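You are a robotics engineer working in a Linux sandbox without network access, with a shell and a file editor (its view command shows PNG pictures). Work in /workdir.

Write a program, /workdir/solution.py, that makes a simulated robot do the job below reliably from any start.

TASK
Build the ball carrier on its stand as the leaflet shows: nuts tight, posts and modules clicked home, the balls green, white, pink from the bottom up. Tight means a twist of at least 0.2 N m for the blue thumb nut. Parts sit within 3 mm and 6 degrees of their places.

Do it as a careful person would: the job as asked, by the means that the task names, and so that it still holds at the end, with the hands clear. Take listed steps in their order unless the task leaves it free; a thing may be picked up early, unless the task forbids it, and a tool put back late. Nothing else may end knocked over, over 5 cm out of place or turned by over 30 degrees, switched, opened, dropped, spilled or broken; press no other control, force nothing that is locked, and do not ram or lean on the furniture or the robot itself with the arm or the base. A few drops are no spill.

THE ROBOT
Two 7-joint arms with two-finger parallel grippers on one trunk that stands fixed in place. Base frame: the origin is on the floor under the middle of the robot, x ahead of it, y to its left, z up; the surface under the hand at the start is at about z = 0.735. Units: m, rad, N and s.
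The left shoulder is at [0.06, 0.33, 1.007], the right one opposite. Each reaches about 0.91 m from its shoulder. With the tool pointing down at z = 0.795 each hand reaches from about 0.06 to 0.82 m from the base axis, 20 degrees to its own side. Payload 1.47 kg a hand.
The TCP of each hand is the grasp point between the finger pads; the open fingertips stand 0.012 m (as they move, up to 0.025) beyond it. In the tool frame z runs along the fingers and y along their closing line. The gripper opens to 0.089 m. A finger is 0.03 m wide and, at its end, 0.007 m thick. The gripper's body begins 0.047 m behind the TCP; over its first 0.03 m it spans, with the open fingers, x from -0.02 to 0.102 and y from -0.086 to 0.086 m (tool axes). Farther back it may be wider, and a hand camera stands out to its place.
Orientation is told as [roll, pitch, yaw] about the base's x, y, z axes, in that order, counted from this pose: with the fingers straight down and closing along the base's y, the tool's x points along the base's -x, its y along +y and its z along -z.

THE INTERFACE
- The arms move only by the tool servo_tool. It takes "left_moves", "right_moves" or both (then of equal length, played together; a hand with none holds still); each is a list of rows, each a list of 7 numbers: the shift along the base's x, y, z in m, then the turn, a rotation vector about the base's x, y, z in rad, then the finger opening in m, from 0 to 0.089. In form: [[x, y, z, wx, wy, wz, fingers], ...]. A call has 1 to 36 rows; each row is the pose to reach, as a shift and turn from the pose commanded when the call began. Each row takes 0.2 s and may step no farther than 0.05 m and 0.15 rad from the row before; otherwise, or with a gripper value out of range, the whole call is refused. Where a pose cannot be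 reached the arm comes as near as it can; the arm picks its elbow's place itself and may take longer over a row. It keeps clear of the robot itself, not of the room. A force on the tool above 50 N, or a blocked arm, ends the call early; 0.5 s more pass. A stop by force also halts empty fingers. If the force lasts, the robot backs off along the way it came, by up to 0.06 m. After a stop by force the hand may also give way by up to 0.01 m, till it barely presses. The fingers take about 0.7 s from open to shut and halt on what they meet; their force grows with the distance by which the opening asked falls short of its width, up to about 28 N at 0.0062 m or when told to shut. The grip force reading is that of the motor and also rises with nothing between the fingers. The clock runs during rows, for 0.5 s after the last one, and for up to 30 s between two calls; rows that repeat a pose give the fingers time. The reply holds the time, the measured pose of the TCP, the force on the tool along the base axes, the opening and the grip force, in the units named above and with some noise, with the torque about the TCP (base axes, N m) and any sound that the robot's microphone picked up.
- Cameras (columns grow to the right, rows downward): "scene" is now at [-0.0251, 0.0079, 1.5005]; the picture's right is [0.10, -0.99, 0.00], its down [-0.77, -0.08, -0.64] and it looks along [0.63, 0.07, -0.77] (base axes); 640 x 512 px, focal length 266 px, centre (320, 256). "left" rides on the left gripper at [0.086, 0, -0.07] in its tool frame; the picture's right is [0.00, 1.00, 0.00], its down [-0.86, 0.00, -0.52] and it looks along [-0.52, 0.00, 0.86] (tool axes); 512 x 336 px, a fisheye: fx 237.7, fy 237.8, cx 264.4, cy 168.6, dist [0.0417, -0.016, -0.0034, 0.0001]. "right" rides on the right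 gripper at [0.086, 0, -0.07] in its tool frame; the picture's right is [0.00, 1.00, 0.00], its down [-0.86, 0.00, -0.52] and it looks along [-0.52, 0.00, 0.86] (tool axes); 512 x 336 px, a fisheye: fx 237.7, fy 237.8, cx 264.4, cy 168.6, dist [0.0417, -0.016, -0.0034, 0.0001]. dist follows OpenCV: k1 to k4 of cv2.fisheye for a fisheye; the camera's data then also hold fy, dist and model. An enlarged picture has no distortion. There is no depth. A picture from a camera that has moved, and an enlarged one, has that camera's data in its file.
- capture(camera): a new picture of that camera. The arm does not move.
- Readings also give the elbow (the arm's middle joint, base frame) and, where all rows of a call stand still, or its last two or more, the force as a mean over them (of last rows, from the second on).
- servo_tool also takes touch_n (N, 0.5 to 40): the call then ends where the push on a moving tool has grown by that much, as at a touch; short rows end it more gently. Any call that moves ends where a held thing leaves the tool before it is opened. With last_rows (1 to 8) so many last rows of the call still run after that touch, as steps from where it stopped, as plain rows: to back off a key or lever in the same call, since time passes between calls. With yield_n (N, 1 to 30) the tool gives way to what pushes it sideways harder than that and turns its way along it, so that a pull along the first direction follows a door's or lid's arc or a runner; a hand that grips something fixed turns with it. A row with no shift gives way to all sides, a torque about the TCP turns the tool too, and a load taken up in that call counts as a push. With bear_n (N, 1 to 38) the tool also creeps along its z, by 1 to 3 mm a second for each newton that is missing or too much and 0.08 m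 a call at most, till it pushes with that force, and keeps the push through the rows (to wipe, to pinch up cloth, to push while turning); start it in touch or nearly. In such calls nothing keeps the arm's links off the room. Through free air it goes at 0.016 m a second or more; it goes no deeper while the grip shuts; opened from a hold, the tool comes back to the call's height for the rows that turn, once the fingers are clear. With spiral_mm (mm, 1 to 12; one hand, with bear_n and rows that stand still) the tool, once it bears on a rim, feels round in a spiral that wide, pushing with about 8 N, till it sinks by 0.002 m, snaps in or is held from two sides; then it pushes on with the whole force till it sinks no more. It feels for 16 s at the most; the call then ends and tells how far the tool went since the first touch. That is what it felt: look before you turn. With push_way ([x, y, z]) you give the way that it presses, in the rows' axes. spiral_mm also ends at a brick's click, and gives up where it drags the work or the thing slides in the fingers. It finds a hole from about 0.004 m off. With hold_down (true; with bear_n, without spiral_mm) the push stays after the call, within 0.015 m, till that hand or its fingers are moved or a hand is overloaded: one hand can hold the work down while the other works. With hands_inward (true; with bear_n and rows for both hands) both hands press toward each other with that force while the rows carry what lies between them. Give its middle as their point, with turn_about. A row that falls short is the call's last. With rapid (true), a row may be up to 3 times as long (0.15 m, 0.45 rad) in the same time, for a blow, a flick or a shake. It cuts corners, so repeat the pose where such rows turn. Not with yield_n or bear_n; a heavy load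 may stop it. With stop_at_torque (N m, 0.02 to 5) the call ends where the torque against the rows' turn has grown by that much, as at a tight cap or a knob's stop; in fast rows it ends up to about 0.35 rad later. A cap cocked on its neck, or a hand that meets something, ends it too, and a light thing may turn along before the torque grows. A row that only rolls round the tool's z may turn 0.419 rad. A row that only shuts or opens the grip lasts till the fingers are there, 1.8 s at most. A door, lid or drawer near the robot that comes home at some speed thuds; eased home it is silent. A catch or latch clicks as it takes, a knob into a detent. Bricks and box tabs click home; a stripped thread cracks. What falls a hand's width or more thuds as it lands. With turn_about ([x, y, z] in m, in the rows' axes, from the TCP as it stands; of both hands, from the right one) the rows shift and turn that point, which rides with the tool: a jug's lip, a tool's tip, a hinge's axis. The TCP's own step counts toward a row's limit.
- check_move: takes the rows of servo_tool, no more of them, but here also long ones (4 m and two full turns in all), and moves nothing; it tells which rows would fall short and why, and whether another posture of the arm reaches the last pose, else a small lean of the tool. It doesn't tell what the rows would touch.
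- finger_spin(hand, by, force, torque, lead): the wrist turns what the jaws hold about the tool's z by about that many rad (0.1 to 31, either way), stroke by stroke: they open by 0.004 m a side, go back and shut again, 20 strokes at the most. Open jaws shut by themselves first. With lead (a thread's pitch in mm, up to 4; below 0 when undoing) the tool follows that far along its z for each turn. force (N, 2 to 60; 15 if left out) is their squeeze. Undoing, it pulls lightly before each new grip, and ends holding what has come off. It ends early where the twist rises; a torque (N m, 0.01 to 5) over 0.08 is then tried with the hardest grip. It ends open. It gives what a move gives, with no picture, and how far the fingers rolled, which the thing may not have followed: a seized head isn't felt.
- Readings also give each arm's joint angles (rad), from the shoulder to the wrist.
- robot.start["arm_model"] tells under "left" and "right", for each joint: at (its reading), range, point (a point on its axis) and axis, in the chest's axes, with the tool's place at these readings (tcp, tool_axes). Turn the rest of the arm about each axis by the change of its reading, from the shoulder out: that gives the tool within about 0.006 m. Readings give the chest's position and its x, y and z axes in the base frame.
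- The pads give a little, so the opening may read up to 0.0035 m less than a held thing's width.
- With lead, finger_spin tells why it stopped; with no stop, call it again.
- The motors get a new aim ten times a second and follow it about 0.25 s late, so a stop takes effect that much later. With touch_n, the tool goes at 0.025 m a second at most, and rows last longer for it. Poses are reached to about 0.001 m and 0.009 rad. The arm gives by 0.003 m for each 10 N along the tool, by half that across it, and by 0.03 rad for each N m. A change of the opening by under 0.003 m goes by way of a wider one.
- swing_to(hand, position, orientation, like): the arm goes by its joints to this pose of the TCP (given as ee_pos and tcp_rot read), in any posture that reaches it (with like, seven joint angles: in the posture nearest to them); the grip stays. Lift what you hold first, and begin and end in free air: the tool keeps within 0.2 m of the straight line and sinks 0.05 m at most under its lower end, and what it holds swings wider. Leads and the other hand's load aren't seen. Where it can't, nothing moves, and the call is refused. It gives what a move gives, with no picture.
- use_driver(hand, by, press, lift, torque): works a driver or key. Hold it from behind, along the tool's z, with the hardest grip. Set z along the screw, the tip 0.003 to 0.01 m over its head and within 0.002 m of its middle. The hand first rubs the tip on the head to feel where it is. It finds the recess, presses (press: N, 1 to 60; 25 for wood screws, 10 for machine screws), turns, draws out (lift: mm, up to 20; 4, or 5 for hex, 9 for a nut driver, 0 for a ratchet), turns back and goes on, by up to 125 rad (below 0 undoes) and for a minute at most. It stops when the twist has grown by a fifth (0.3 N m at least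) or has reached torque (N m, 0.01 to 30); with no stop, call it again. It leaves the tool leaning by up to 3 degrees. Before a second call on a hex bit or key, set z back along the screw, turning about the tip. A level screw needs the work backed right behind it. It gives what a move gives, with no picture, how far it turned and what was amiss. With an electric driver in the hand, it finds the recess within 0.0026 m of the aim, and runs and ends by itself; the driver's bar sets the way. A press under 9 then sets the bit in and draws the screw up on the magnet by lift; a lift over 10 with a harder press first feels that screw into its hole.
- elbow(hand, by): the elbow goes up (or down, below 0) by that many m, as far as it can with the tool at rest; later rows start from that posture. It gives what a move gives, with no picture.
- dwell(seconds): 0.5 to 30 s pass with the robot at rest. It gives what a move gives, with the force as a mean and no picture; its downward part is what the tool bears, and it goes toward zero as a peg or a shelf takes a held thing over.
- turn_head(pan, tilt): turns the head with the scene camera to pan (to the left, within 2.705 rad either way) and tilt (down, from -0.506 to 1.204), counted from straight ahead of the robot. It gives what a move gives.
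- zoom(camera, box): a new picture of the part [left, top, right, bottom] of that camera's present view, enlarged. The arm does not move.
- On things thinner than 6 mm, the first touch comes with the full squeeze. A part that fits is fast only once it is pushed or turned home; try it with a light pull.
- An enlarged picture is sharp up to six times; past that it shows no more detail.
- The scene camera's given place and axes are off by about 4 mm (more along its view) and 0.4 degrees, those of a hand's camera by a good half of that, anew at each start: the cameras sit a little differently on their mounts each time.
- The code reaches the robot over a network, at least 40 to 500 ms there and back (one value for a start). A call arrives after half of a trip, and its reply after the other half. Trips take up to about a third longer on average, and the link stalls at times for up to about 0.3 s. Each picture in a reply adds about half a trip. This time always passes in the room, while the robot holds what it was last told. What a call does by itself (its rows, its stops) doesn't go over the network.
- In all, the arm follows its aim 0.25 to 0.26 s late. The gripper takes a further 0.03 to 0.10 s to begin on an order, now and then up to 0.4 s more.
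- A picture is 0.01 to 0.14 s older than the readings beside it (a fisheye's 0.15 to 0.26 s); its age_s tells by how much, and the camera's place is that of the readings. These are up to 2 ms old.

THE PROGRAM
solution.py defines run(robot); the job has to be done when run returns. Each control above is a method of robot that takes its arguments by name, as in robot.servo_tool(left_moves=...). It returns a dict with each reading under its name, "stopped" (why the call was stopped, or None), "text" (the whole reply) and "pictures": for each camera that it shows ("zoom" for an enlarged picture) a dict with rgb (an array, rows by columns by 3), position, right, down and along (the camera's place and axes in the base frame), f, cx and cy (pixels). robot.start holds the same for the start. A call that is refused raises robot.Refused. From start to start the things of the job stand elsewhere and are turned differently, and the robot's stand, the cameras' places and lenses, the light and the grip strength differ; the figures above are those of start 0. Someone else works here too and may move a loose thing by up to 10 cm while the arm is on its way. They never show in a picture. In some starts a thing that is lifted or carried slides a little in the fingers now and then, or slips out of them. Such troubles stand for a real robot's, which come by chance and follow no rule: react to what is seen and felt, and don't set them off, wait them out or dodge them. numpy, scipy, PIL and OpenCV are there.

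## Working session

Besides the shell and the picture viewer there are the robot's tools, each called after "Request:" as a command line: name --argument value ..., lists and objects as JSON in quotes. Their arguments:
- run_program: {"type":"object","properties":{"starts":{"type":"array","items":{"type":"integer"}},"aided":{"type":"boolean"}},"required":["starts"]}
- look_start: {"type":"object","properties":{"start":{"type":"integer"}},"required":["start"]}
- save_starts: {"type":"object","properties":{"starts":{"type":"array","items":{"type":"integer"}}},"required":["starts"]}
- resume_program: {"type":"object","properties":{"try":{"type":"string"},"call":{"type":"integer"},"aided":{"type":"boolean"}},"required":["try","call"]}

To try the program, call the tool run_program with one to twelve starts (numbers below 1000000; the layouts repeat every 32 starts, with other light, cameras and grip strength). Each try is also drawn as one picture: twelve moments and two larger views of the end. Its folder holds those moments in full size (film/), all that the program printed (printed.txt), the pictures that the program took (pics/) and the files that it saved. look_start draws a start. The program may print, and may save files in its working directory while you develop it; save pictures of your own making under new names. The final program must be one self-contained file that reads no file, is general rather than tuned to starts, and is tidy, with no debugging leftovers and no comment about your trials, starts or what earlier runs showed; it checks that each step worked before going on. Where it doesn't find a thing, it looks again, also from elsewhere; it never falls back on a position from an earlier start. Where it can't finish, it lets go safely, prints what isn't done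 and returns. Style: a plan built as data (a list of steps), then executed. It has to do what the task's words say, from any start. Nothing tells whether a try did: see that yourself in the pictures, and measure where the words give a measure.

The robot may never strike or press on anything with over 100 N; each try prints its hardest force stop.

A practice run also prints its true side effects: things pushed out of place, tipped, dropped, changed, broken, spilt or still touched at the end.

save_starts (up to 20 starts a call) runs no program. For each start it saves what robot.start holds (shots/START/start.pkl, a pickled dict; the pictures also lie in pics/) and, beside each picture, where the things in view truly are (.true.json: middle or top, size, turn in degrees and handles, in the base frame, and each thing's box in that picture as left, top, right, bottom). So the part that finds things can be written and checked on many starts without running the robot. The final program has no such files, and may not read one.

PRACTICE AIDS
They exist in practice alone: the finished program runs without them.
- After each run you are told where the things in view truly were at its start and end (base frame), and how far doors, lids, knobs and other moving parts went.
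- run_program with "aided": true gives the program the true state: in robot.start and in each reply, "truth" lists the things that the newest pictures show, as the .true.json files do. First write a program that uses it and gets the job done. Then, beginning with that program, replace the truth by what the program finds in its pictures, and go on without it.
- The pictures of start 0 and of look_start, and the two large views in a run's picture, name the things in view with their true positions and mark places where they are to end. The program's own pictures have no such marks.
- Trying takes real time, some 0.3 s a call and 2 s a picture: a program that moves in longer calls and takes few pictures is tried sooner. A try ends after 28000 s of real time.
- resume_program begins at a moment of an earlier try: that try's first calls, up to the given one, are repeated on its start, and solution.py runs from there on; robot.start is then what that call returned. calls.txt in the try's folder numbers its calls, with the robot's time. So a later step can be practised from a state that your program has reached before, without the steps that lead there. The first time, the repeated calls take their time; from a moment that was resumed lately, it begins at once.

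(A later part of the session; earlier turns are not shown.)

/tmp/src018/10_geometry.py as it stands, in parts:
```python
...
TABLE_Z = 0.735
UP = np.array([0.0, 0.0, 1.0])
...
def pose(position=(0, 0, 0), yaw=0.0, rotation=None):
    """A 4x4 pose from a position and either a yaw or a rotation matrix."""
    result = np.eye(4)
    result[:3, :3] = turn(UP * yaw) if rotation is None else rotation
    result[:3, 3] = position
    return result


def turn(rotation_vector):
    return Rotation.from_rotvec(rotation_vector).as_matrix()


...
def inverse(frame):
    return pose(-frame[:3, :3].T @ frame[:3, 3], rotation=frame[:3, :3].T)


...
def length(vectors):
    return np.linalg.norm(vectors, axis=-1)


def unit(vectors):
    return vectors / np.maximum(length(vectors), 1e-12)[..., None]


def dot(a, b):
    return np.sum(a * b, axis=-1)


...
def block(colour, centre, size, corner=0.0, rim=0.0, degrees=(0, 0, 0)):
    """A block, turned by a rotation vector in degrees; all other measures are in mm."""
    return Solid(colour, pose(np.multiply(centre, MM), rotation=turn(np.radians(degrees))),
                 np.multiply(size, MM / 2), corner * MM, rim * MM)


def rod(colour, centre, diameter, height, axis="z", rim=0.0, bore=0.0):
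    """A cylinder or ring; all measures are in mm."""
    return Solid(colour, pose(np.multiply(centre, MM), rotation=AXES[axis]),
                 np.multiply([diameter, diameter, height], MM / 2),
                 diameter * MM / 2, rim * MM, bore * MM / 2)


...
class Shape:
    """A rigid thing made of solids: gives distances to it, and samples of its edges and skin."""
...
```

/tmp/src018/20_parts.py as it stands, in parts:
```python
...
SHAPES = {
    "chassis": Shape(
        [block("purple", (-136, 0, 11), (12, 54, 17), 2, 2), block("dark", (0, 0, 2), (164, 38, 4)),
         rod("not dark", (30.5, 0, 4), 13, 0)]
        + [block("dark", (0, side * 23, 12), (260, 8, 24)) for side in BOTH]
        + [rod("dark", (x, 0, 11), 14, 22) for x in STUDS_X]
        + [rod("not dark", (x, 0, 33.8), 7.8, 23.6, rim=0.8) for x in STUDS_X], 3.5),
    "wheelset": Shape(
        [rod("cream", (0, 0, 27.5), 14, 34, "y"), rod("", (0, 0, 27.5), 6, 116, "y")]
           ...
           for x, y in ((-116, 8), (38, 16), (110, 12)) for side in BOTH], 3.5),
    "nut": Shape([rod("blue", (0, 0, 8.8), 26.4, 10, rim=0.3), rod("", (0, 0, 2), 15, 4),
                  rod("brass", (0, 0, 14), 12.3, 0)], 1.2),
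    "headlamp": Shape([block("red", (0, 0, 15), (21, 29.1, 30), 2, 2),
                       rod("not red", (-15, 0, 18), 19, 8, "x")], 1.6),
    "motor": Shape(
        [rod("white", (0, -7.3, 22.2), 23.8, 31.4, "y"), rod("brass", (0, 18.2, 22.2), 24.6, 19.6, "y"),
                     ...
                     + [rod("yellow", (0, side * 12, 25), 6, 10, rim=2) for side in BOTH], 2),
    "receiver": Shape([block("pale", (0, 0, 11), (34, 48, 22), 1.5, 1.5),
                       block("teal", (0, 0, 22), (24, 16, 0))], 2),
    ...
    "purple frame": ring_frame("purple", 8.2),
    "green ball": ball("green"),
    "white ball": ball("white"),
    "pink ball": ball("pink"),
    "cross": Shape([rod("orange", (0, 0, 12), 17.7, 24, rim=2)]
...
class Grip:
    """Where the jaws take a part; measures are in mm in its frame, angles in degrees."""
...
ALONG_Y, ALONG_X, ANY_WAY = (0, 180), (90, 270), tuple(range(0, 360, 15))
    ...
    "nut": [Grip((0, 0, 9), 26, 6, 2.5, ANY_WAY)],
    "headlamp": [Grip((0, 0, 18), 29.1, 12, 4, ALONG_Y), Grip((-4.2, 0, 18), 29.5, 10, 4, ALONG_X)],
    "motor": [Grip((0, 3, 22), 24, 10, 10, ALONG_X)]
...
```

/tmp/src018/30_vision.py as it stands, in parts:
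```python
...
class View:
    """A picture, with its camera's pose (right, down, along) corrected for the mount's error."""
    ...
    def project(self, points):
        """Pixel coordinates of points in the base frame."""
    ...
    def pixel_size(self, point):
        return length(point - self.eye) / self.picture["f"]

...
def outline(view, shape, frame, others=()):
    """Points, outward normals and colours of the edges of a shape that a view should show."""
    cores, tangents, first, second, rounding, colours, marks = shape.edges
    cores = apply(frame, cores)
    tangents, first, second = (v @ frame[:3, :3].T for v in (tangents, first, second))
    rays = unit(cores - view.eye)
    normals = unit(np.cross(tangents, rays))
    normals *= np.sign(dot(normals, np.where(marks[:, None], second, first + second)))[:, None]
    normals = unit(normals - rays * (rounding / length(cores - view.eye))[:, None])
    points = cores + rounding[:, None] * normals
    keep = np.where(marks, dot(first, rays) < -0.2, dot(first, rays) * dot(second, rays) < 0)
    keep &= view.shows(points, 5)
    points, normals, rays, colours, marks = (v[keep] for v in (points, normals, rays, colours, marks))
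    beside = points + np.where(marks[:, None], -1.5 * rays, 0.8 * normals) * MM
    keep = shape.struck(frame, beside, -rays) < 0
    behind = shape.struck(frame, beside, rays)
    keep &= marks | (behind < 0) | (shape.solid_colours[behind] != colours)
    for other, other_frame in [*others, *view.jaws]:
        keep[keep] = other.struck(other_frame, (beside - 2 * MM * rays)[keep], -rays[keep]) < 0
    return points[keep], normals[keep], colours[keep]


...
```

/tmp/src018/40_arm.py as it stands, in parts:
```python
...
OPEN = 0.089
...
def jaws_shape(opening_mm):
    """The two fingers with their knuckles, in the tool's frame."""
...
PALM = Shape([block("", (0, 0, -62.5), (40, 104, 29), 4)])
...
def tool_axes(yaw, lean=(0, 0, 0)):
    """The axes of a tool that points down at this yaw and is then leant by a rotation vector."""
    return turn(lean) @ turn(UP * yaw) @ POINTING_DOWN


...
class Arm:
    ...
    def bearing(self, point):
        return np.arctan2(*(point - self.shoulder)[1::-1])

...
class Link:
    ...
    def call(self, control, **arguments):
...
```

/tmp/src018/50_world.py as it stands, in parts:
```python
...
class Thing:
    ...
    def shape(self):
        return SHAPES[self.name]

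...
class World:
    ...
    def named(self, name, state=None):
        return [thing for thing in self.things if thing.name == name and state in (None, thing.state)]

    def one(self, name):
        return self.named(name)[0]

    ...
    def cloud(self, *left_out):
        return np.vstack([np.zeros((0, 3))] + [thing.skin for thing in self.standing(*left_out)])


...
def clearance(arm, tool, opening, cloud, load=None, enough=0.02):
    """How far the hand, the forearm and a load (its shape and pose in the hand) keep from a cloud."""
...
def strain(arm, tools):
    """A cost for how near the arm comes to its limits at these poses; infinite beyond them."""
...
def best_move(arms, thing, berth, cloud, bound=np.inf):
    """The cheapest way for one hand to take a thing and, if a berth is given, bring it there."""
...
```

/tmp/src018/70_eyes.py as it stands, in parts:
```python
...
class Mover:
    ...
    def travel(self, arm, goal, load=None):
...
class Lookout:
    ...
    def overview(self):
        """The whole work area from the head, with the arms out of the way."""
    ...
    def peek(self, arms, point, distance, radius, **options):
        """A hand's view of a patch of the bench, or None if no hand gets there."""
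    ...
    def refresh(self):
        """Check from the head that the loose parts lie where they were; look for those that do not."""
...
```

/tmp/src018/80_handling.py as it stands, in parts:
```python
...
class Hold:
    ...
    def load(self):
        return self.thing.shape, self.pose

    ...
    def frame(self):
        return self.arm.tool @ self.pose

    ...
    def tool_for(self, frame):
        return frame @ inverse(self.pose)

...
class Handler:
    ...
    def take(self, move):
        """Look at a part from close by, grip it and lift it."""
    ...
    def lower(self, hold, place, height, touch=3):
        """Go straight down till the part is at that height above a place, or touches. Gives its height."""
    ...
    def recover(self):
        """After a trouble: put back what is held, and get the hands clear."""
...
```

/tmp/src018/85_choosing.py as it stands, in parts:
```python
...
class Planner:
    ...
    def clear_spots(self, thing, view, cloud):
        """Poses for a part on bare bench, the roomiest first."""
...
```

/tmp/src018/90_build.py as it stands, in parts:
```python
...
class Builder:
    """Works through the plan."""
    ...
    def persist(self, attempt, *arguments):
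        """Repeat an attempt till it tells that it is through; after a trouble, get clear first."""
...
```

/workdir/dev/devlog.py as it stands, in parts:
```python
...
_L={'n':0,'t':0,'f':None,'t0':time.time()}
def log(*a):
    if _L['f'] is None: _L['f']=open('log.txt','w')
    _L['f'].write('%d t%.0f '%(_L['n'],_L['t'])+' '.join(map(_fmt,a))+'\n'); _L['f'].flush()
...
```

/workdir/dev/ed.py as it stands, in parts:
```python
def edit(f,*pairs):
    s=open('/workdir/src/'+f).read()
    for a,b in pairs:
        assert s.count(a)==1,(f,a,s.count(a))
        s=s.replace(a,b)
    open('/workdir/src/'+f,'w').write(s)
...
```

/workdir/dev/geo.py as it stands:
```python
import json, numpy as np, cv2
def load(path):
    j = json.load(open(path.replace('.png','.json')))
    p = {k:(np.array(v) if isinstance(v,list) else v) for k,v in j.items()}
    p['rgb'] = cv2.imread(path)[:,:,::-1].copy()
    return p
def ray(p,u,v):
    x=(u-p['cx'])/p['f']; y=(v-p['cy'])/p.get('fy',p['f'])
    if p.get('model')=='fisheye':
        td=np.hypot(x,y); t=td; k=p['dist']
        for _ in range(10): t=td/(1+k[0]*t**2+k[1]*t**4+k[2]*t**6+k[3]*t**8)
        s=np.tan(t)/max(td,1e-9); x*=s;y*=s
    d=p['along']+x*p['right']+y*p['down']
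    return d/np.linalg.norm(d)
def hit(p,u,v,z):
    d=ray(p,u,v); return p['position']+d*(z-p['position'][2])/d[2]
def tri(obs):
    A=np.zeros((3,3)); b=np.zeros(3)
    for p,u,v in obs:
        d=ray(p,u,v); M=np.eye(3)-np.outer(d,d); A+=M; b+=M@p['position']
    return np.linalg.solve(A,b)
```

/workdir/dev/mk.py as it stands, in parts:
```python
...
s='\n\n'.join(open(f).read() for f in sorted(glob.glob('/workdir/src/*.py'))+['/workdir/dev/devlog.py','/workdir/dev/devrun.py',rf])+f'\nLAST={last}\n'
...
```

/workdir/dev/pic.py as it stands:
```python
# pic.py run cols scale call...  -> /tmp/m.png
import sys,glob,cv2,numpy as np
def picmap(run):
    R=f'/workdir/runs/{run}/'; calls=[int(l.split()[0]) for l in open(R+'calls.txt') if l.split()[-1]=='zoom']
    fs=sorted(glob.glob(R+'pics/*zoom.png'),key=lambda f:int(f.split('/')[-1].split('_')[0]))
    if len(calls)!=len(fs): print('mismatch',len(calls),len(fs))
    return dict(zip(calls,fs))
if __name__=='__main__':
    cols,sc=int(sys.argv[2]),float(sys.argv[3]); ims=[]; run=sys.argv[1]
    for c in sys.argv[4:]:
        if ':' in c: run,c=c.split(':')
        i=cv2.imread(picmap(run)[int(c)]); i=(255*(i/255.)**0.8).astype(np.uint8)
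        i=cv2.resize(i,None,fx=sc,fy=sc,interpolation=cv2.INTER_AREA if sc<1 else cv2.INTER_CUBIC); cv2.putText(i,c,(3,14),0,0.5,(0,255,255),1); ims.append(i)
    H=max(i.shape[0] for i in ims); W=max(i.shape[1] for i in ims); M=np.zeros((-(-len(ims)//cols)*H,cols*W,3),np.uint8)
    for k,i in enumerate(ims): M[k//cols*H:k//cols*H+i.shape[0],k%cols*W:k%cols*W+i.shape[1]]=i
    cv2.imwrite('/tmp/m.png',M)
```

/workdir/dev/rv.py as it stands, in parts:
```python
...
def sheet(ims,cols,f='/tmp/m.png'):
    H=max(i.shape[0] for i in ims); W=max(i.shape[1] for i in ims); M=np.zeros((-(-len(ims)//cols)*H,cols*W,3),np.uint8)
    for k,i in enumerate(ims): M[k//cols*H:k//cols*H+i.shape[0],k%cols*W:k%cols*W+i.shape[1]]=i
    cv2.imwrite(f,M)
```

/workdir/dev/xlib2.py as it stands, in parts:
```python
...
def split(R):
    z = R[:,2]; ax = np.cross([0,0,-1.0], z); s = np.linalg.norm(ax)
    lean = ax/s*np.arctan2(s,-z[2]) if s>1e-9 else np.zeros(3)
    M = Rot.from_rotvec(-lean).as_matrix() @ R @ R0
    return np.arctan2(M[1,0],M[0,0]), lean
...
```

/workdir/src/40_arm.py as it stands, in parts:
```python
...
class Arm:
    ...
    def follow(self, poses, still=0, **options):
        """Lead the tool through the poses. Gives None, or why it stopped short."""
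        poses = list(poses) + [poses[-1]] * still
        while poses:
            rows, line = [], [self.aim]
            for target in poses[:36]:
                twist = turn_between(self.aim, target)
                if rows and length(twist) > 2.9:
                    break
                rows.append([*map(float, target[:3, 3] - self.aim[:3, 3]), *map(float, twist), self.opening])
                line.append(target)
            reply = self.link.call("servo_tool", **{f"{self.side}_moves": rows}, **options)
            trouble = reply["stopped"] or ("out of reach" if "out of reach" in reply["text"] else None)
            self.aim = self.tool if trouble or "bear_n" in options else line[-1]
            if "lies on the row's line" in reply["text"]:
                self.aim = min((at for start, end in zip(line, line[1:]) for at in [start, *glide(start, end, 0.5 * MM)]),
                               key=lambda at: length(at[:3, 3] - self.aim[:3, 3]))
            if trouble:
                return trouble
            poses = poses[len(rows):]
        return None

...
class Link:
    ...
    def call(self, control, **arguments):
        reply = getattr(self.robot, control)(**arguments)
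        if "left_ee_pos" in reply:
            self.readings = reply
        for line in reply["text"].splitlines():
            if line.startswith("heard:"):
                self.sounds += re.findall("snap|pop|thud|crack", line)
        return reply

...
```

```bash
cd /workdir && cat > /tmp/e.py <<'E'
exec(open('/workdir/dev/ed.py').read())
edit('30_vision.py',
("""    normals = unit(normals - rays * (rounding / length(cores - view.eye))[:, None])
""","""    across = rays - tangents * dot(rays, tangents)[:, None]
    normals = unit(normals - across * (rounding / length(cores - view.eye) / np.maximum(dot(across, across), 0.09))[:, None])
"""),
("""    keep &= marks | (behind < 0) | (shape.solid_colours[behind] != colours)
""","""    backdrop = np.where(behind < 0, "", shape.solid_colours[behind])
    keep &= marks | np.where(np.char.startswith(colours, "not "), np.char.add("not ", backdrop) == colours, backdrop != colours)
"""))
edit('20_parts.py',
("""    "nut": Shape([rod("blue", (0, 0, 8.8), 26.4, 10, rim=0.3), rod("", (0, 0, 2), 15, 4),
                  rod("brass", (0, 0, 14), 12.3, 0)], 1.2),
    "headlamp": Shape([block("red", (0, 0, 15), (21, 29.1, 30), 2, 2),
                       rod("not red", (-15, 0, 18), 19, 8, "x")], 1.6),
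""","""    "nut": Shape([rod("blue", (0, 0, 8.8), 26.2, 9.2, rim=0.3), rod("", (0, 0, 2.1), 15, 4.2),
                  rod("brass", (0, 0, 13.7), 12.15, 0)], 1.2),
    "headlamp": Shape([block("red", (0, 0, 18.8), (21.8, 29.7, 22.4), 2, 2), block("red", (0, 0, 3.8), (21.8, 29.7, 7.6), 1, 1),
                       rod("not red", (-14, 0, 18.9), 20.7, 6, "x"), rod("", (-18, 0, 18.9), 17.4, 2, "x")], 1.6),
"""),
("""[Grip((0, 0, 18), 29.1, 12, 4, ALONG_Y), Grip((-4.2, 0, 18), 29.5, 10, 4, ALONG_X)]""","""[Grip((0, 0, 18), 29.7, 12, 4, ALONG_Y), Grip((-4.05, 0, 18), 29.9, 10, 4, ALONG_X)]"""))
E
python /tmp/e.py
cat > dev/r2.py <<'E'
def run(robot):
    b=Builder(robot); w=b.world; rng=np.random.default_rng(int(robot.start['left_ee_pos'][0]*1e5)); data=[]
    def slim(v): return dict(picture=v.picture,mount=inverse(v.given)@v.frame,bench=v.bench,tool=v.jaws[0][1] if v.jaws else None)
    try:
        b.persist(b.lookout.survey)
        names=['green ball','nut','headlamp','white ball','battery','motor','receiver','pink ball','nut','post','wheelset','cross']
        for name in names:
          try:
            b.lookout.refresh()
            moves=[m for t in w.named(name,'loose') if (m:=best_move(b.mover.arms,t,None,w.cloud(t),6))]
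            if not moves: log('no move',name); continue
            move=min(moves,key=lambda m:m.cost); move.place=move.pick; arm=move.arm; thing=move.thing
            spots=list(islice(b.planner.clear_spots(replace(thing,name='battery'),b.lookout.view,w.cloud(thing)),8))
            spots=[s for s in spots if length(s[:2,3]-arm.shoulder[:2])<0.6 and s[1,3]*arm.sign>-0.12]
            if not spots: log('no spot',name); continue
            spot=spots[0][:3,3]
            hold=b.handler.take(move)
            if name.endswith('ball'):
                h=rng.choice([0.03,0.1,0.25]); v=rng.choice([0,0.04,0.08]); lean=0
            elif name in('wheelset','post','cross'): h=rng.choice([0.03,0.1]); v=rng.choice([0.04,0.08]); lean=0
            else: h=rng.choice([0.08,0.15]); v=0; lean=rng.choice([-70,60,75])
            way=unit((w.one('stand').frame[:3,3]-spot)*[0.2,1,0])
            goal=hold.tool_for(pose(spot+UP*h-way*v*0.6,rotation=hold.frame[:3,:3]))
            if lean:
                for yaw in (180,90,270,135,225,45):
                    goal=pose(spot+UP*(h+0.03),rotation=tool_axes(arm.bearing(spot)+np.radians(yaw))@turn([0,np.radians(lean),0])@turn([np.radians(rng.uniform(-25,25)),0,0]))
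                    if strain(arm,[goal])<3 and clearance(arm,goal,0.05,w.cloud(),hold.load)>0.015: break
            b.mover.travel(arm,goal,hold.load)
            arm.link.call('servo_tool',**{arm.side+'_moves':[[*map(float,way*v*0.2*k),0,0,0,float(min(OPEN,hold.width+0.02)) if k>=2 else arm.opening] for k in range(1,7)]})
            arm.aim=arm.tool; arm.opening=arm.width; b.handler.hold=None
            at=hold.frame[:3,3]; thing.state='lost'
            arm.link.call('dwell',seconds=4)
            view=b.lookout.overview(); truth=_L.get('truth')
            rec=dict(name=name,h=h,v=v,lean=lean,at=at,head=slim(view),truth=truth,world=[(t.name,t.frame,t.state) for t in w.things],views=[])
            key={'green ball':'green','white ball':'white','pink ball':'pink'}.get(name,name)
            cand=[t for t in truth if key in t.get('name','').lower() or (name=='headlamp' and 'lamp' in t.get('name',''))]
            cand.sort(key=lambda t:length(np.array(t['centre'])[:2]-at[:2]))
            log('DROP',name,h,v,lean,at*1e3,way,cand[:1])
            p=np.array(cand[0]['centre']) if cand else np.array([*at[:2],TABLE_Z])
            if not name.endswith('ball'):
                for yaws in ((90,60,120),(180,150,210),(270,240,300)):
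                    v_=b.lookout.peek(b.mover.arms,p,0.17+0.9*thing.shape.radius,thing.shape.radius+0.04,yaws=yaws)
                    if v_: rec['views'].append(slim(v_))
            data.append(rec); pickle.dump(data,open('drops.pkl','wb'))
            w.things.remove(thing)
            if name in('post','wheelset'): w.things.append(Thing('battery',pose([*p[:2],TABLE_Z]),'fixed'))
            else: w.things.append(Thing(name,pose([*p[:2],TABLE_Z]),'fixed'))
          except (Trouble,robot.Refused) as e:
            log('TROUBLE',e)
            try: b.handler.recover()
            except Trouble: pass
            w.things[:]=[t for t in w.things if t.state!='lost']
    except Exception:
        import traceback; print('CRASH',traceback.format_exc()[-900:])
    print('calls',_L['n'],'real',round(time.time()-_L['t0']))
E
python dev/mk.py dev/r2.py 20; ls shots | head -3; python - <<'E'
import json,glob
f=sorted(glob.glob('/workdir/shots/0/pics/*scene*.true.json')+glob.glob('/workdir/shots/0/*scene*.true.json'))[0]
d=json.load(open(f)); print(type(d)); d=d if isinstance(d,list) else d.get('things',d)
print(d[0]); print([t['name'] for t in d])
E
```

```text
0
1
10
<class 'dict'>
{'name': 'cart chassis', 'centre': [0.537, 0.263, 0.758], 'size': [0.272, 0.054, 0.046], 'yaw': -87.0, 'tilt': 0, 'foot_top_z': [0.735, 0.781], 'box': [226, 257, 305, 276]}
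['cart chassis', 'wheelset', 'wheelset', 'cart deck', 'teal rack frame', 'purple rack frame', 'green cargo ball', 'white cargo ball', 'pink cargo ball', 'rack cross', 'blue thumb nut', 'blue thumb nut', 'drive motor', 'battery block', 'receiver block', 'headlamp']
```

Request:
run_program --starts '[32,35,37,39,41,43,45,49]' --aided true

```text
start 32: the program ran to its end; ended at 726 s after 305 calls; force stops 0; side effects: cart lamp on the floor; picture: runs/019_start32/film.png
truly, at the start (base frame, m): cart chassis middle [0.537, 0.263, 0.758], turned -87.0 degrees; wheelset middle [0.432, 0.363, 0.763], turned -1.0 degrees; wheelset middle [0.661, 0.462, 0.765], turned -41.0 degrees; cart deck middle [0.526, -0.042, 0.743], turned -91.0 degrees; teal rack frame middle [0.427, 0.191, 0.74], turned -108.0 degrees; purple rack frame middle [0.673, 0.235, 0.74], turned 140.0 degrees; green cargo ball middle [0.791, -0.236, 0.761], turned -53.0 degrees; white cargo ball middle [0.661, -0.023, 0.761], turned 99.0 degrees; pink cargo ball middle [0.613, -0.305, 0.769], turned 81.0 degrees; rack cross middle [0.534, 0.48, 0.747], turned 64.0 degrees; blue thumb nut middle [0.456, -0.105, 0.742], turned 48.0 degrees; blue thumb nut middle [0.596, -0.012, 0.742], turned 75.0 degrees; drive motor middle [0.508, -0.258, 0.752], turned 173.0 degrees; battery block middle [0.434, -0.02, 0.75], turned 115.0 degrees; receiver block middle [0.401, -0.091, 0.746], turned -175.0 degrees; headlamp middle [0.436, -0.182, 0.75], turned -156.0 degrees
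truly, at the end (base frame, m): 
calls 305 real 551

start 35: the program ran to its end; ended at 746 s after 295 calls; force stops 0; side effects: cart nut0 on the floor; cart motor on the floor; picture: runs/019_start35/film.png
truly, at the start (base frame, m): cart chassis middle [0.426, 0.212, 0.758], turned -95.0 degrees; wheelset middle [0.548, 0.484, 0.763], turned -76.0 degrees; wheelset middle [0.521, 0.194, 0.763], turned 33.0 degrees; cart deck middle [0.428, -0.1, 0.743], turned -92.0 degrees; teal rack frame middle [0.598, 0.093, 0.74], turned 88.0 degrees; purple rack frame middle [0.33, 0.271, 0.74], turned -89.0 degrees; green cargo ball middle [0.429, -0.291, 0.761], turned 163.0 degrees; white cargo ball middle [0.308, -0.121, 0.761], turned -18.0 degrees; pink cargo ball middle [0.347, -0.349, 0.761], turned -17.0 degrees; rack cross middle [0.332, 0.409, 0.747], turned 171.0 degrees; blue thumb nut middle [0.32, 0.122, 0.742], turned 67.0 degrees; blue thumb nut middle [0.34, 0.068, 0.742], turned -45.0 degrees; drive motor middle [0.763, -0.319, 0.752], turned 67.0 degrees; battery block middle [0.583, -0.078, 0.75], turned 32.0 degrees; receiver block middle [0.339, -0.201, 0.746], turned -70.0 degrees; headlamp middle [0.32, 0.013, 0.75], turned -135.0 degrees
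truly, at the end (base frame, m): cart chassis middle [0.43, 0.212, 0.758], turned -94.0 degrees; wheelset middle [0.515, 0.423, 0.763], turned -77.0 degrees; wheelset middle [0.521, 0.194, 0.763], turned 33.0 degrees; cart deck middle [0.428, -0.1, 0.743], turned -92.0 degrees; teal rack frame middle [0.598, 0.093, 0.74], turned 88.0 degrees; purple rack frame middle [0.329, 0.292, 0.74], turned -77.0 degrees; green cargo ball middle [0.43, -0.292, 0.761], turned 163.0 degrees; white cargo ball middle [0.302, -0.113, 0.761], turned -18.0 degrees; pink cargo ball middle [0.347, -0.349, 0.761], turned -17.0 degrees; rack cross middle [0.292, 0.077, 0.747], turned 169.0 degrees; blue thumb nut middle [0.322, -0.304, 0.007], turned 33.0 degrees; blue thumb nut middle [0.265, 0.135, 0.742], turned -172.0 degrees; drive motor middle [0.317, -0.093, 0.017], turned -140.0 degrees; battery block middle [0.389, 0.361, 0.75], turned -120.0 degrees; receiver block middle [0.376, 0.196, 0.752], turned -177.0 degrees; headlamp middle [0.296, -0.013, 0.75], turned 38.0 degrees
calls 295 real 569

start 37: the program ran to its end; ended at 660 s after 294 calls; force stops 0; side effects: cart wheels1 on the floor; cart nut0 on the floor; cart ball green on the floor; picture: runs/019_start37/film.png
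truly, at the start (base frame, m): cart chassis middle [0.435, 0.171, 0.758], turned -89.0 degrees; wheelset middle [0.583, 0.337, 0.765], turned -90.0 degrees; wheelset middle [0.614, 0.116, 0.763], turned -6.0 degrees; cart deck middle [0.428, -0.15, 0.743], turned -92.0 degrees; teal rack frame middle [0.349, 0.078, 0.74], turned 93.0 degrees; purple rack frame middle [0.325, 0.189, 0.74], turned 58.0 degrees; green cargo ball middle [0.547, -0.452, 0.761], turned -167.0 degrees; white cargo ball middle [0.315, -0.344, 0.761], turned -27.0 degrees; pink cargo ball middle [0.557, -0.088, 0.761], turned -71.0 degrees; rack cross middle [0.457, 0.413, 0.747], turned 178.0 degrees; blue thumb nut middle [0.288, -0.215, 0.742], turned 128.0 degrees; blue thumb nut middle [0.585, -0.015, 0.742], turned -120.0 degrees; drive motor middle [0.418, -0.37, 0.752], turned 71.0 degrees; battery block middle [0.309, -0.005, 0.75], turned 11.0 degrees; receiver block middle [0.383, -0.433, 0.746], turned 92.0 degrees; headlamp middle [0.728, -0.265, 0.75], turned 69.0 degrees
truly, at the end (base frame, m): cart chassis middle [0.436, 0.172, 0.758], turned -87.0 degrees; wheelset middle [0.583, 0.337, 0.765], turned -90.0 degrees; wheelset middle [0.17, 0.19, 0.052], turned 136.0 degrees; cart deck middle [0.431, -0.151, 0.743], turned -93.0 degrees; teal rack frame middle [0.361, 0.084, 0.74], turned 103.0 degrees; purple rack frame middle [0.327, 0.187, 0.74], turned 59.0 degrees; green cargo ball middle [-0.263, -0.333, 0.026], turned -159.0 degrees; white cargo ball middle [0.315, -0.344, 0.761], turned -27.0 degrees; pink cargo ball middle [0.321, 0.306, 0.761], turned -66.0 degrees; rack cross middle [0.383, 0.405, 0.747], turned 176.0 degrees; blue thumb nut middle [0.333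, -0.466, 0.007], turned -123.0 degrees; blue thumb nut middle [0.184, -0.009, 0.059], turned -140.0 degrees; drive motor middle [0.438, -0.115, 0.757], turned -154.0 degrees; battery block middle [0.404, 0.015, 0.75], turned 69.0 degrees; receiver block middle [0.346, -0.079, 0.746], turned 64.0 degrees; headlamp middle [0.311, -0.175, 0.75], turned 36.0 degrees
calls 294 real 575

start 39: the program ran to its end; ended at 662 s after 248 calls; force stops 0; side effects: cart motor on the floor; picture: runs/019_start39/film.png
truly, at the start (base frame, m): cart chassis middle [0.425, 0.183, 0.758], turned -92.0 degrees; wheelset middle [0.631, 0.383, 0.765], turned -96.0 degrees; wheelset middle [0.558, 0.291, 0.767], turned -90.0 degrees; cart deck middle [0.395, -0.135, 0.743], turned -90.0 degrees; teal rack frame middle [0.307, 0.092, 0.74], turned 120.0 degrees; purple rack frame middle [0.317, 0.355, 0.74], turned 175.0 degrees; green cargo ball middle [0.498, -0.273, 0.769], turned 3.0 degrees; white cargo ball middle [0.595, 0.165, 0.761], turned -141.0 degrees; pink cargo ball middle [0.409, -0.383, 0.761], turned 160.0 degrees; rack cross middle [0.425, 0.414, 0.747], turned 44.0 degrees; blue thumb nut middle [0.327, 0.184, 0.742], turned 60.0 degrees; blue thumb nut middle [0.352, 0.277, 0.742], turned -8.0 degrees; drive motor middle [0.66, -0.245, 0.752], turned 28.0 degrees; battery block middle [0.58, -0.071, 0.75], turned 63.0 degrees; receiver block middle [0.307, -0.202, 0.746], turned -174.0 degrees; headlamp middle [0.387, -0.308, 0.75], turned 19.0 degrees
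truly, at the end (base frame, m): cart chassis middle [0.427, 0.183, 0.758], turned -93.0 degrees; wheelset middle [0.631, 0.383, 0.765], turned -96.0 degrees; wheelset middle [0.29, 0.226, 0.763], turned -109.0 degrees; cart deck middle [0.395, -0.135, 0.743], turned -90.0 degrees; teal rack frame middle [0.307, 0.092, 0.74], turned 120.0 degrees; purple rack frame middle [0.317, 0.355, 0.74], turned 175.0 degrees; green cargo ball middle [0.304, -0.025, 0.761], turned 1.0 degrees; white cargo ball middle [0.282, -0.109, 0.761], turned -141.0 degrees; pink cargo ball middle [0.361, -0.333, 0.761], turned 162.0 degrees; rack cross middle [0.417, 0.424, 0.747], turned 47.0 degrees; blue thumb nut middle [0.317, 0.173, 0.742], turned 76.0 degrees; blue thumb nut middle [0.269, -0.333, 0.742], turned 70.0 degrees; drive motor middle [0.287, -0.264, 0.017], turned 107.0 degrees; battery block middle [0.38, 0.294, 0.752], turned 110.0 degrees; receiver block middle [0.307, -0.202, 0.746], turned -174.0 degrees; headlamp middle [0.142, -0.152, 0.061], turned 27.0 degrees
calls 248 real 555

start 41: the program ran to its end; ended at 283 s after 134 calls; force stops 0; side effects: cart nut0 on the floor; picture: runs/019_start41/film.png
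truly, at the start (base frame, m): cart chassis middle [0.45, 0.252, 0.758], turned -95.0 degrees; wheelset middle [0.69, 0.443, 0.763], turned -177.0 degrees; wheelset middle [0.608, 0.341, 0.767], turned -90.0 degrees; cart deck middle [0.475, -0.071, 0.743], turned -92.0 degrees; teal rack frame middle [0.618, 0.217, 0.74], turned 73.0 degrees; purple rack frame middle [0.345, 0.283, 0.74], turned 122.0 degrees; green cargo ball middle [0.634, -0.06, 0.761], turned 169.0 degrees; white cargo ball middle [0.607, -0.357, 0.761], turned 45.0 degrees; pink cargo ball middle [0.662, 0.11, 0.761], turned 41.0 degrees; rack cross middle [0.489, 0.469, 0.747], turned 172.0 degrees; blue thumb nut middle [0.565, -0.005, 0.742], turned -77.0 degrees; blue thumb nut middle [0.352, -0.32, 0.742], turned -86.0 degrees; drive motor middle [0.7, -0.293, 0.752], turned -46.0 degrees; battery block middle [0.38, -0.11, 0.75], turned 123.0 degrees; receiver block middle [0.355, 0.035, 0.746], turned 41.0 degrees; headlamp middle [0.453, -0.281, 0.75], turned 179.0 degrees
truly, at the end (base frame, m): cart chassis middle [0.45, 0.252, 0.758], turned -95.0 degrees; wheelset middle [0.69, 0.443, 0.763], turned -177.0 degrees; wheelset middle [0.608, 0.341, 0.767], turned -90.0 degrees; cart deck middle [0.475, -0.071, 0.743], turned -92.0 degrees; teal rack frame middle [0.618, 0.217, 0.74], turned 73.0 degrees; purple rack frame middle [0.345, 0.283, 0.74], turned 122.0 degrees; green cargo ball middle [0.359, -0.207, 0.761], turned 178.0 degrees; white cargo ball middle [0.607, -0.357, 0.761], turned 45.0 degrees; pink cargo ball middle [0.662, 0.11, 0.761], turned 41.0 degrees; rack cross middle [0.329, 0.184, 0.747], turned 171.0 degrees; blue thumb nut middle [0.178, -0.189,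 0.007], turned -41.0 degrees; blue thumb nut middle [0.352, -0.32, 0.742], turned -86.0 degrees; drive motor middle [0.7, -0.293, 0.752], turned -46.0 degrees; battery block middle [0.356, -0.035, 0.75], turned 133.0 degrees; receiver block middle [0.355, 0.035, 0.746], turned 41.0 degrees; headlamp middle [0.408, -0.15, 0.751], turned 117.0 degrees
calls 134 real 278

start 43: the program ran to its end; ended at 575 s after 254 calls; force stops 0; side effects: cart motor on the floor; picture: runs/019_start43/film.png
truly, at the start (base frame, m): cart chassis middle [0.521, 0.218, 0.758], turned -93.0 degrees; wheelset middle [0.715, 0.274, 0.765], turned 109.0 degrees; wheelset middle [0.536, 0.442, 0.763], turned -167.0 degrees; cart deck middle [0.513, -0.066, 0.743], turned -90.0 degrees; teal rack frame middle [0.418, 0.104, 0.74], turned -108.0 degrees; purple rack frame middle [0.419, 0.277, 0.74], turned -114.0 degrees; green cargo ball middle [0.624, -0.384, 0.761], turned 39.0 degrees; white cargo ball middle [0.74, -0.267, 0.761], turned 142.0 degrees; pink cargo ball middle [0.507, -0.361, 0.761], turned -163.0 degrees; rack cross middle [0.423, 0.445, 0.747], turned 36.0 degrees; blue thumb nut middle [0.404, -0.205, 0.742], turned 14.0 degrees; blue thumb nut middle [0.683, 0.21, 0.742], turned -130.0 degrees; drive motor middle [0.513, -0.248, 0.752], turned 103.0 degrees; battery block middle [0.612, 0.205, 0.75], turned -134.0 degrees; receiver block middle [0.7, -0.084, 0.746], turned -56.0 degrees; headlamp middle [0.413, -0.031, 0.75], turned -56.0 degrees
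truly, at the end (base frame, m): cart chassis middle [0.521, 0.218, 0.758], turned -93.0 degrees; wheelset middle [0.715, 0.274, 0.765], turned 109.0 degrees; wheelset middle [0.453, 0.46, 0.763], turned 8.0 degrees; cart deck middle [0.513, -0.065, 0.743], turned -90.0 degrees; teal rack frame middle [0.42, 0.107, 0.74], turned -103.0 degrees; purple rack frame middle [0.419, 0.277, 0.74], turned -114.0 degrees; green cargo ball middle [0.424, -0.134, 0.761], turned 39.0 degrees; white cargo ball middle [0.74, -0.267, 0.761], turned 142.0 degrees; pink cargo ball middle [0.442, -0.254, 0.761], turned -163.0 degrees; rack cross middle [0.423, 0.445, 0.747], turned 36.0 degrees; blue thumb nut middle [0.428, 0.06, 0.745], turned 48.0 degrees; blue thumb nut middle [0.404, 0.204, 0.742], turned 169.0 degrees; drive motor middle [0.206, -0.191, 0.012], turned -140.0 degrees; battery block middle [0.426, -0.044, 0.75], turned 81.0 degrees; receiver block middle [0.359, -0.192, 0.746], turned 149.0 degrees; headlamp middle [0.386, 0.032, 0.75], turned -63.0 degrees
calls 254 real 481

start 45: the program ran to its end; ended at 692 s after 274 calls; force stops 0; side effects: cart wheels1 on the floor; picture: runs/019_start45/film.png
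truly, at the start (base frame, m): cart chassis middle [0.473, 0.34, 0.758], turned -89.0 degrees; wheelset middle [0.732, 0.57, 0.763], turned -127.0 degrees; wheelset middle [0.608, 0.391, 0.767], turned -90.0 degrees; cart deck middle [0.462, -0.006, 0.743], turned -98.0 degrees; teal rack frame middle [0.377, 0.332, 0.74], turned -143.0 degrees; purple rack frame middle [0.66, 0.22, 0.74], turned -48.0 degrees; green cargo ball middle [0.743, -0.187, 0.761], turned 44.0 degrees; white cargo ball middle [0.565, -0.319, 0.761], turned -162.0 degrees; pink cargo ball middle [0.653, 0.066, 0.761], turned -175.0 degrees; rack cross middle [0.37, 0.207, 0.747], turned -170.0 degrees; blue thumb nut middle [0.357, -0.124, 0.742], turned -13.0 degrees; blue thumb nut middle [0.343, 0.069, 0.742], turned -77.0 degrees; drive motor middle [0.457, -0.204, 0.752], turned -71.0 degrees; battery block middle [0.343, -0.006, 0.75], turned -97.0 degrees; receiver block middle [0.58, 0.01, 0.746], turned 87.0 degrees; headlamp middle [0.67, -0.273, 0.75], turned -19.0 degrees
truly, at the end (base frame, m): cart chassis middle [0.473, 0.34, 0.758], turned -89.0 degrees; wheelset middle [0.732, 0.57, 0.763], turned -127.0 degrees; wheelset middle [0.373, 0.087, 0.028], turned -98.0 degrees; cart deck middle [0.464, -0.006, 0.743], turned -97.0 degrees; teal rack frame middle [0.377, 0.332, 0.74], turned -143.0 degrees; purple rack frame middle [0.66, 0.22, 0.74], turned -48.0 degrees; green cargo ball middle [0.352, -0.213, 0.761], turned 43.0 degrees; white cargo ball middle [0.352, -0.072, 0.761], turned -162.0 degrees; pink cargo ball middle [0.409, 0.014, 0.761], turned -168.0 degrees; rack cross middle [0.369, 0.209, 0.747], turned -167.0 degrees; blue thumb nut middle [0.303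, -0.212, 0.742], turned -96.0 degrees; blue thumb nut middle [0.554, -0.298, 0.742], turned 17.0 degrees; drive motor middle [0.451, 0.001, 0.757], turned -30.0 degrees; battery block middle [0.394, -0.026, 0.752], turned 106.0 degrees; receiver block middle [0.411, 0.159, 0.746], turned -110.0 degrees; headlamp middle [0.341, -0.133, 0.75], turned -88.0 degrees
calls 274 real 518

start 49: the program ran to its end; ended at 660 s after 279 calls; force stops 0; side effects: none; picture: runs/019_start49/film.png
truly, at the start (base frame, m): cart chassis middle [0.498, 0.341, 0.758], turned 94.0 degrees; wheelset middle [0.713, 0.553, 0.763], turned -36.0 degrees; wheelset middle [0.631, 0.242, 0.763], turned -104.0 degrees; cart deck middle [0.469, -0.047, 0.743], turned -89.0 degrees; teal rack frame middle [0.345, 0.145, 0.74], turned 27.0 degrees; purple rack frame middle [0.362, 0.38, 0.74], turned -158.0 degrees; green cargo ball middle [0.693, -0.287, 0.761], turned -27.0 degrees; white cargo ball middle [0.655, 0.018, 0.761], turned -166.0 degrees; pink cargo ball middle [0.441, 0.14, 0.761], turned -82.0 degrees; rack cross middle [0.39, 0.488, 0.747], turned 106.0 degrees; blue thumb nut middle [0.334, -0.14, 0.742], turned 167.0 degrees; blue thumb nut middle [0.345, 0.242, 0.742], turned -15.0 degrees; drive motor middle [0.399, -0.252, 0.752], turned 169.0 degrees; battery block middle [0.382, -0.067, 0.75], turned 72.0 degrees; receiver block middle [0.322, -0.226, 0.746], turned -11.0 degrees; headlamp middle [0.49, -0.25, 0.75], turned 74.0 degrees
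truly, at the end (base frame, m): cart chassis middle [0.498, 0.341, 0.758], turned 94.0 degrees; wheelset middle [0.713, 0.553, 0.763], turned -36.0 degrees; wheelset middle [0.451, 0.145, 0.763], turned -105.0 degrees; cart deck middle [0.469, -0.047, 0.743], turned -89.0 degrees; teal rack frame middle [0.339, 0.137, 0.74], turned 25.0 degrees; purple rack frame middle [0.362, 0.38, 0.74], turned -158.0 degrees; green cargo ball middle [0.369, 0.029, 0.761], turned -27.0 degrees; white cargo ball middle [0.415, 0.241, 0.761], turned -166.0 degrees; pink cargo ball middle [0.392, -0.141, 0.761], turned -82.0 degrees; rack cross middle [0.373, 0.513, 0.747], turned 105.0 degrees; blue thumb nut middle [0.332, -0.139, 0.742], turned 165.0 degrees; blue thumb nut middle [0.447, -0.215, 0.742], turned -40.0 degrees; drive motor middle [0.399, -0.252, 0.752], turned 169.0 degrees; battery block middle [0.358, -0.058, 0.752], turned 89.0 degrees; receiver block middle [0.334, 0.137, 0.752], turned -145.0 degrees; headlamp middle [0.447, -0.25, 0.75], turned 115.0 degrees
calls 279 real 515
```

```bash
cd /workdir && cat > dev/d1.py <<'E'
exec(open('/workdir/dev/rv.py').read())
def drops(run='019'):
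    for f in sorted(glob.glob('/workdir/runs/%s_*/drops.pkl'%run)):
        for i,r in enumerate(pickle.load(open(f,'rb'))):
            name=r['name']; key={'green ball':'green','white ball':'white','pink ball':'pink','headlamp':'lamp'}.get(name,name)
            c=sorted([t for t in r['truth'] if key in t['name']],key=lambda t:length(np.array(t['centre'])[:2]-r['at'][:2]))
            r['true']=c[0] if c else None; r['id']='%s.%d'%(f.split('start')[1][:2],i); yield r
def mkview(s):
    v=View(s['picture'],s['mount'],s['bench'])
    if s['tool'] is not None: v.jaws=[(jaws_shape(89),s['tool']),(PALM,s['tool'])]
    return v
if __name__=='__main__':
  for r in sorted(drops(),key=lambda r:(r['name'][-4:],r['h'],r['v'])):
    t=r['true']
    if t is None: print(r['id'],r['name'],r['h'],r['v'],'unseen',end=' | '); continue
    print(r['id'],r['name'][:5],r['h'],r['v'],'d%.0f'%(1e3*length(np.array(t['centre'])[:2]-r['at'][:2])),'t%s'%t['tilt'] if 'ball' not in r['name'] else '','z%.0f'%(1e3*t['foot_top_z'][0]-735),end=' | ')
E
python dev/d1.py
```

```text
32.7 pink  0.03 0.0 d1  z0 | 39.3 white 0.03 0.0 d2  z0 | 43.5 pink  0.03 0.0 d2  z0 | 49.6 pink  0.03 0.0 d1  z0 | 39.6 pink  0.03 0.04 d28  z-12 | 49.0 green 0.03 0.04 d34  z-2 | 37.0 green 0.03 0.08 d72  z-7 | 41.0 green 0.03 0.08 d58  z-18 | 32.0 green 0.1 0.04 d31  z-7 | 45.0 green 0.1 0.04 d29  z-6 | 37.6 pink  0.1 0.08 d54  z-14 | 43.0 green 0.25 0.0 d1  z0 | 45.6 pink  0.25 0.0 d2  z0 | 49.3 white 0.25 0.0 d0  z0 | 35.2 white 0.25 0.04 d27  z-5 | 45.3 white 0.25 0.04 d29  z-4 | 32.3 white 0.25 0.08 d47  z-17 | 39.0 green 0.25 0.08 d45  z-15 | 37.5 recei 0.08 0 d31 t0 z0 | 43.4 recei 0.08 0 d91 t180 z0 | 45.5 recei 0.08 0 d56 t180 z0 | 49.5 recei 0.08 0 d123 t14 z0 | 32.6 recei 0.15 0 d43 t180 z0 | 35.5 recei 0.15 0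 d70 t90 z0 | 35.1 headl 0.08 0 d4 t90 z0 | 37.2 headl 0.08 0 d117 t0 z0 | 39.2 headl 0.08 0 d170 t90 z-689 | 45.2 headl 0.08 0 d36 t90 z0 | 49.2 headl 0.08 0 d16 t0 z0 | 32.2 headl 0.15 0 d321 t180 z-735 | 49.8 wheel 0.03 0.04 d31 t6 z-3 | 39.8 wheel 0.1 0.04 d19 t58 z-11 | 43.8 wheel 0.1 0.04 d92 t168 z-5 | 45.9 wheel 0.1 0.04 d48 t164 z-742 | 32.10 wheelset 0.1 0.08 unseen | 37.9 wheel 0.1 0.08 d256 t146 z-742 | 32.8 nut 0.08 0 d36 t180 z0 | 35.6 nut 0.08 0 d48 t180 z0 | 39.1 nut 0.08 0 d20 t0 z0 | 43.1 nut 0.08 0 d77 t24 z-3 | 45.1 nut 0.08 0 d89 t180 z0 | 45.7 nut 0.08 0 d110 t180 z0 | 32.1 nut 0.15 0 d56 t180 z0 | 35.0 nut 0.15 0 d91 t180 z-735 | 37.1 nut 0.15 0 d313 t90 z-692 | 37.7 nut 0.15 0 d211 t0 z-735 | 41.1 nut 0.15 0 d364 t0 z-735 | 43.6 nut 0.15 0 d38 t180 z0 | 49.1 nut 0.15 0 d67 t0 z0 | 32.5 motor 0.08 0 d69 t89 z-1 | 35.4 motor 0.08 0 d141 t0 z-735 | 39.5 motor 0.08 0 d58 t0 z-735 | 43.3 motor 0.08 0 d189 t89 z-736 | 37.4 motor 0.15 0 d103 t89 z9 | 45.8 post 0.03 0.04 unseen | 32.9 post 0.03 0.08 unseen | 37.8 post 0.03 0.08 unseen | 35.7 post 0.1 0.04 unseen | 39.7 post 0.1 0.04 unseen | 49.7 post 0.1 0.04 unseen | 43.7 post 0.1 0.08 unseen | 49.9 cross 0.03 0.04 d39 t0 z0 | 35.8 cross 0.03 0.08 d80 t0 z0 | 37.10 cross 0.03 0.08 d75 t0 z0 | 39.9 cross 0.03 0.08 d81 t0 z0 | 41.2 cross 0.03 0.08 d81 t0 z0 | 32.11 cross 0.1 0.08 unseen | 32.4 batte 0.08 0 d26 t0 z0 | 37.3 batte 0.08 0 d124 t0 z0 | 43.2 batte 0.08 0 d44 t180 z0 | 45.4 batte 0.08 0 d73 t90 z0 | 35.3 batte 0.15 0 d228 t158 z-6 | 39.4 batte 0.15 0 d89 t90 z0 | 49.4 batte 0.15 0 d28 t90 z0 | 
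```

```bash
cd /workdir && cat > /tmp/a.py <<'E'
exec(open('/workdir/dev/d1.py').read().split("if __name__")[0])
D={r['id']:r for r in drops()}
ims=[]
for i in ['32.8','43.1','43.4','35.5','43.2','35.3','45.4','35.1','45.2','32.5']:
    r=D[i]; p=np.array(r['true']['centre'])
    for s in r['views'][::2]:
        v=mkview(s); u=v.project(p); k=(SHAPES[r['name']].radius+0.004)/v.pixel_size(p)
        M=np.float32([[140/k,0,140-u[0]*140/k],[0,140/k,140-u[1]*140/k]])
        im=cv2.warpAffine((255*(v.picture['rgb'][:,:,::-1]/255.)**0.75).astype(np.uint8),M,(280,280),flags=cv2.INTER_CUBIC); cv2.putText(im,i,(3,14),0,0.5,(0,255,255),1); ims.append(im)
sheet(ims,5)
E
python /tmp/a.py
```

```text
(no output)
```

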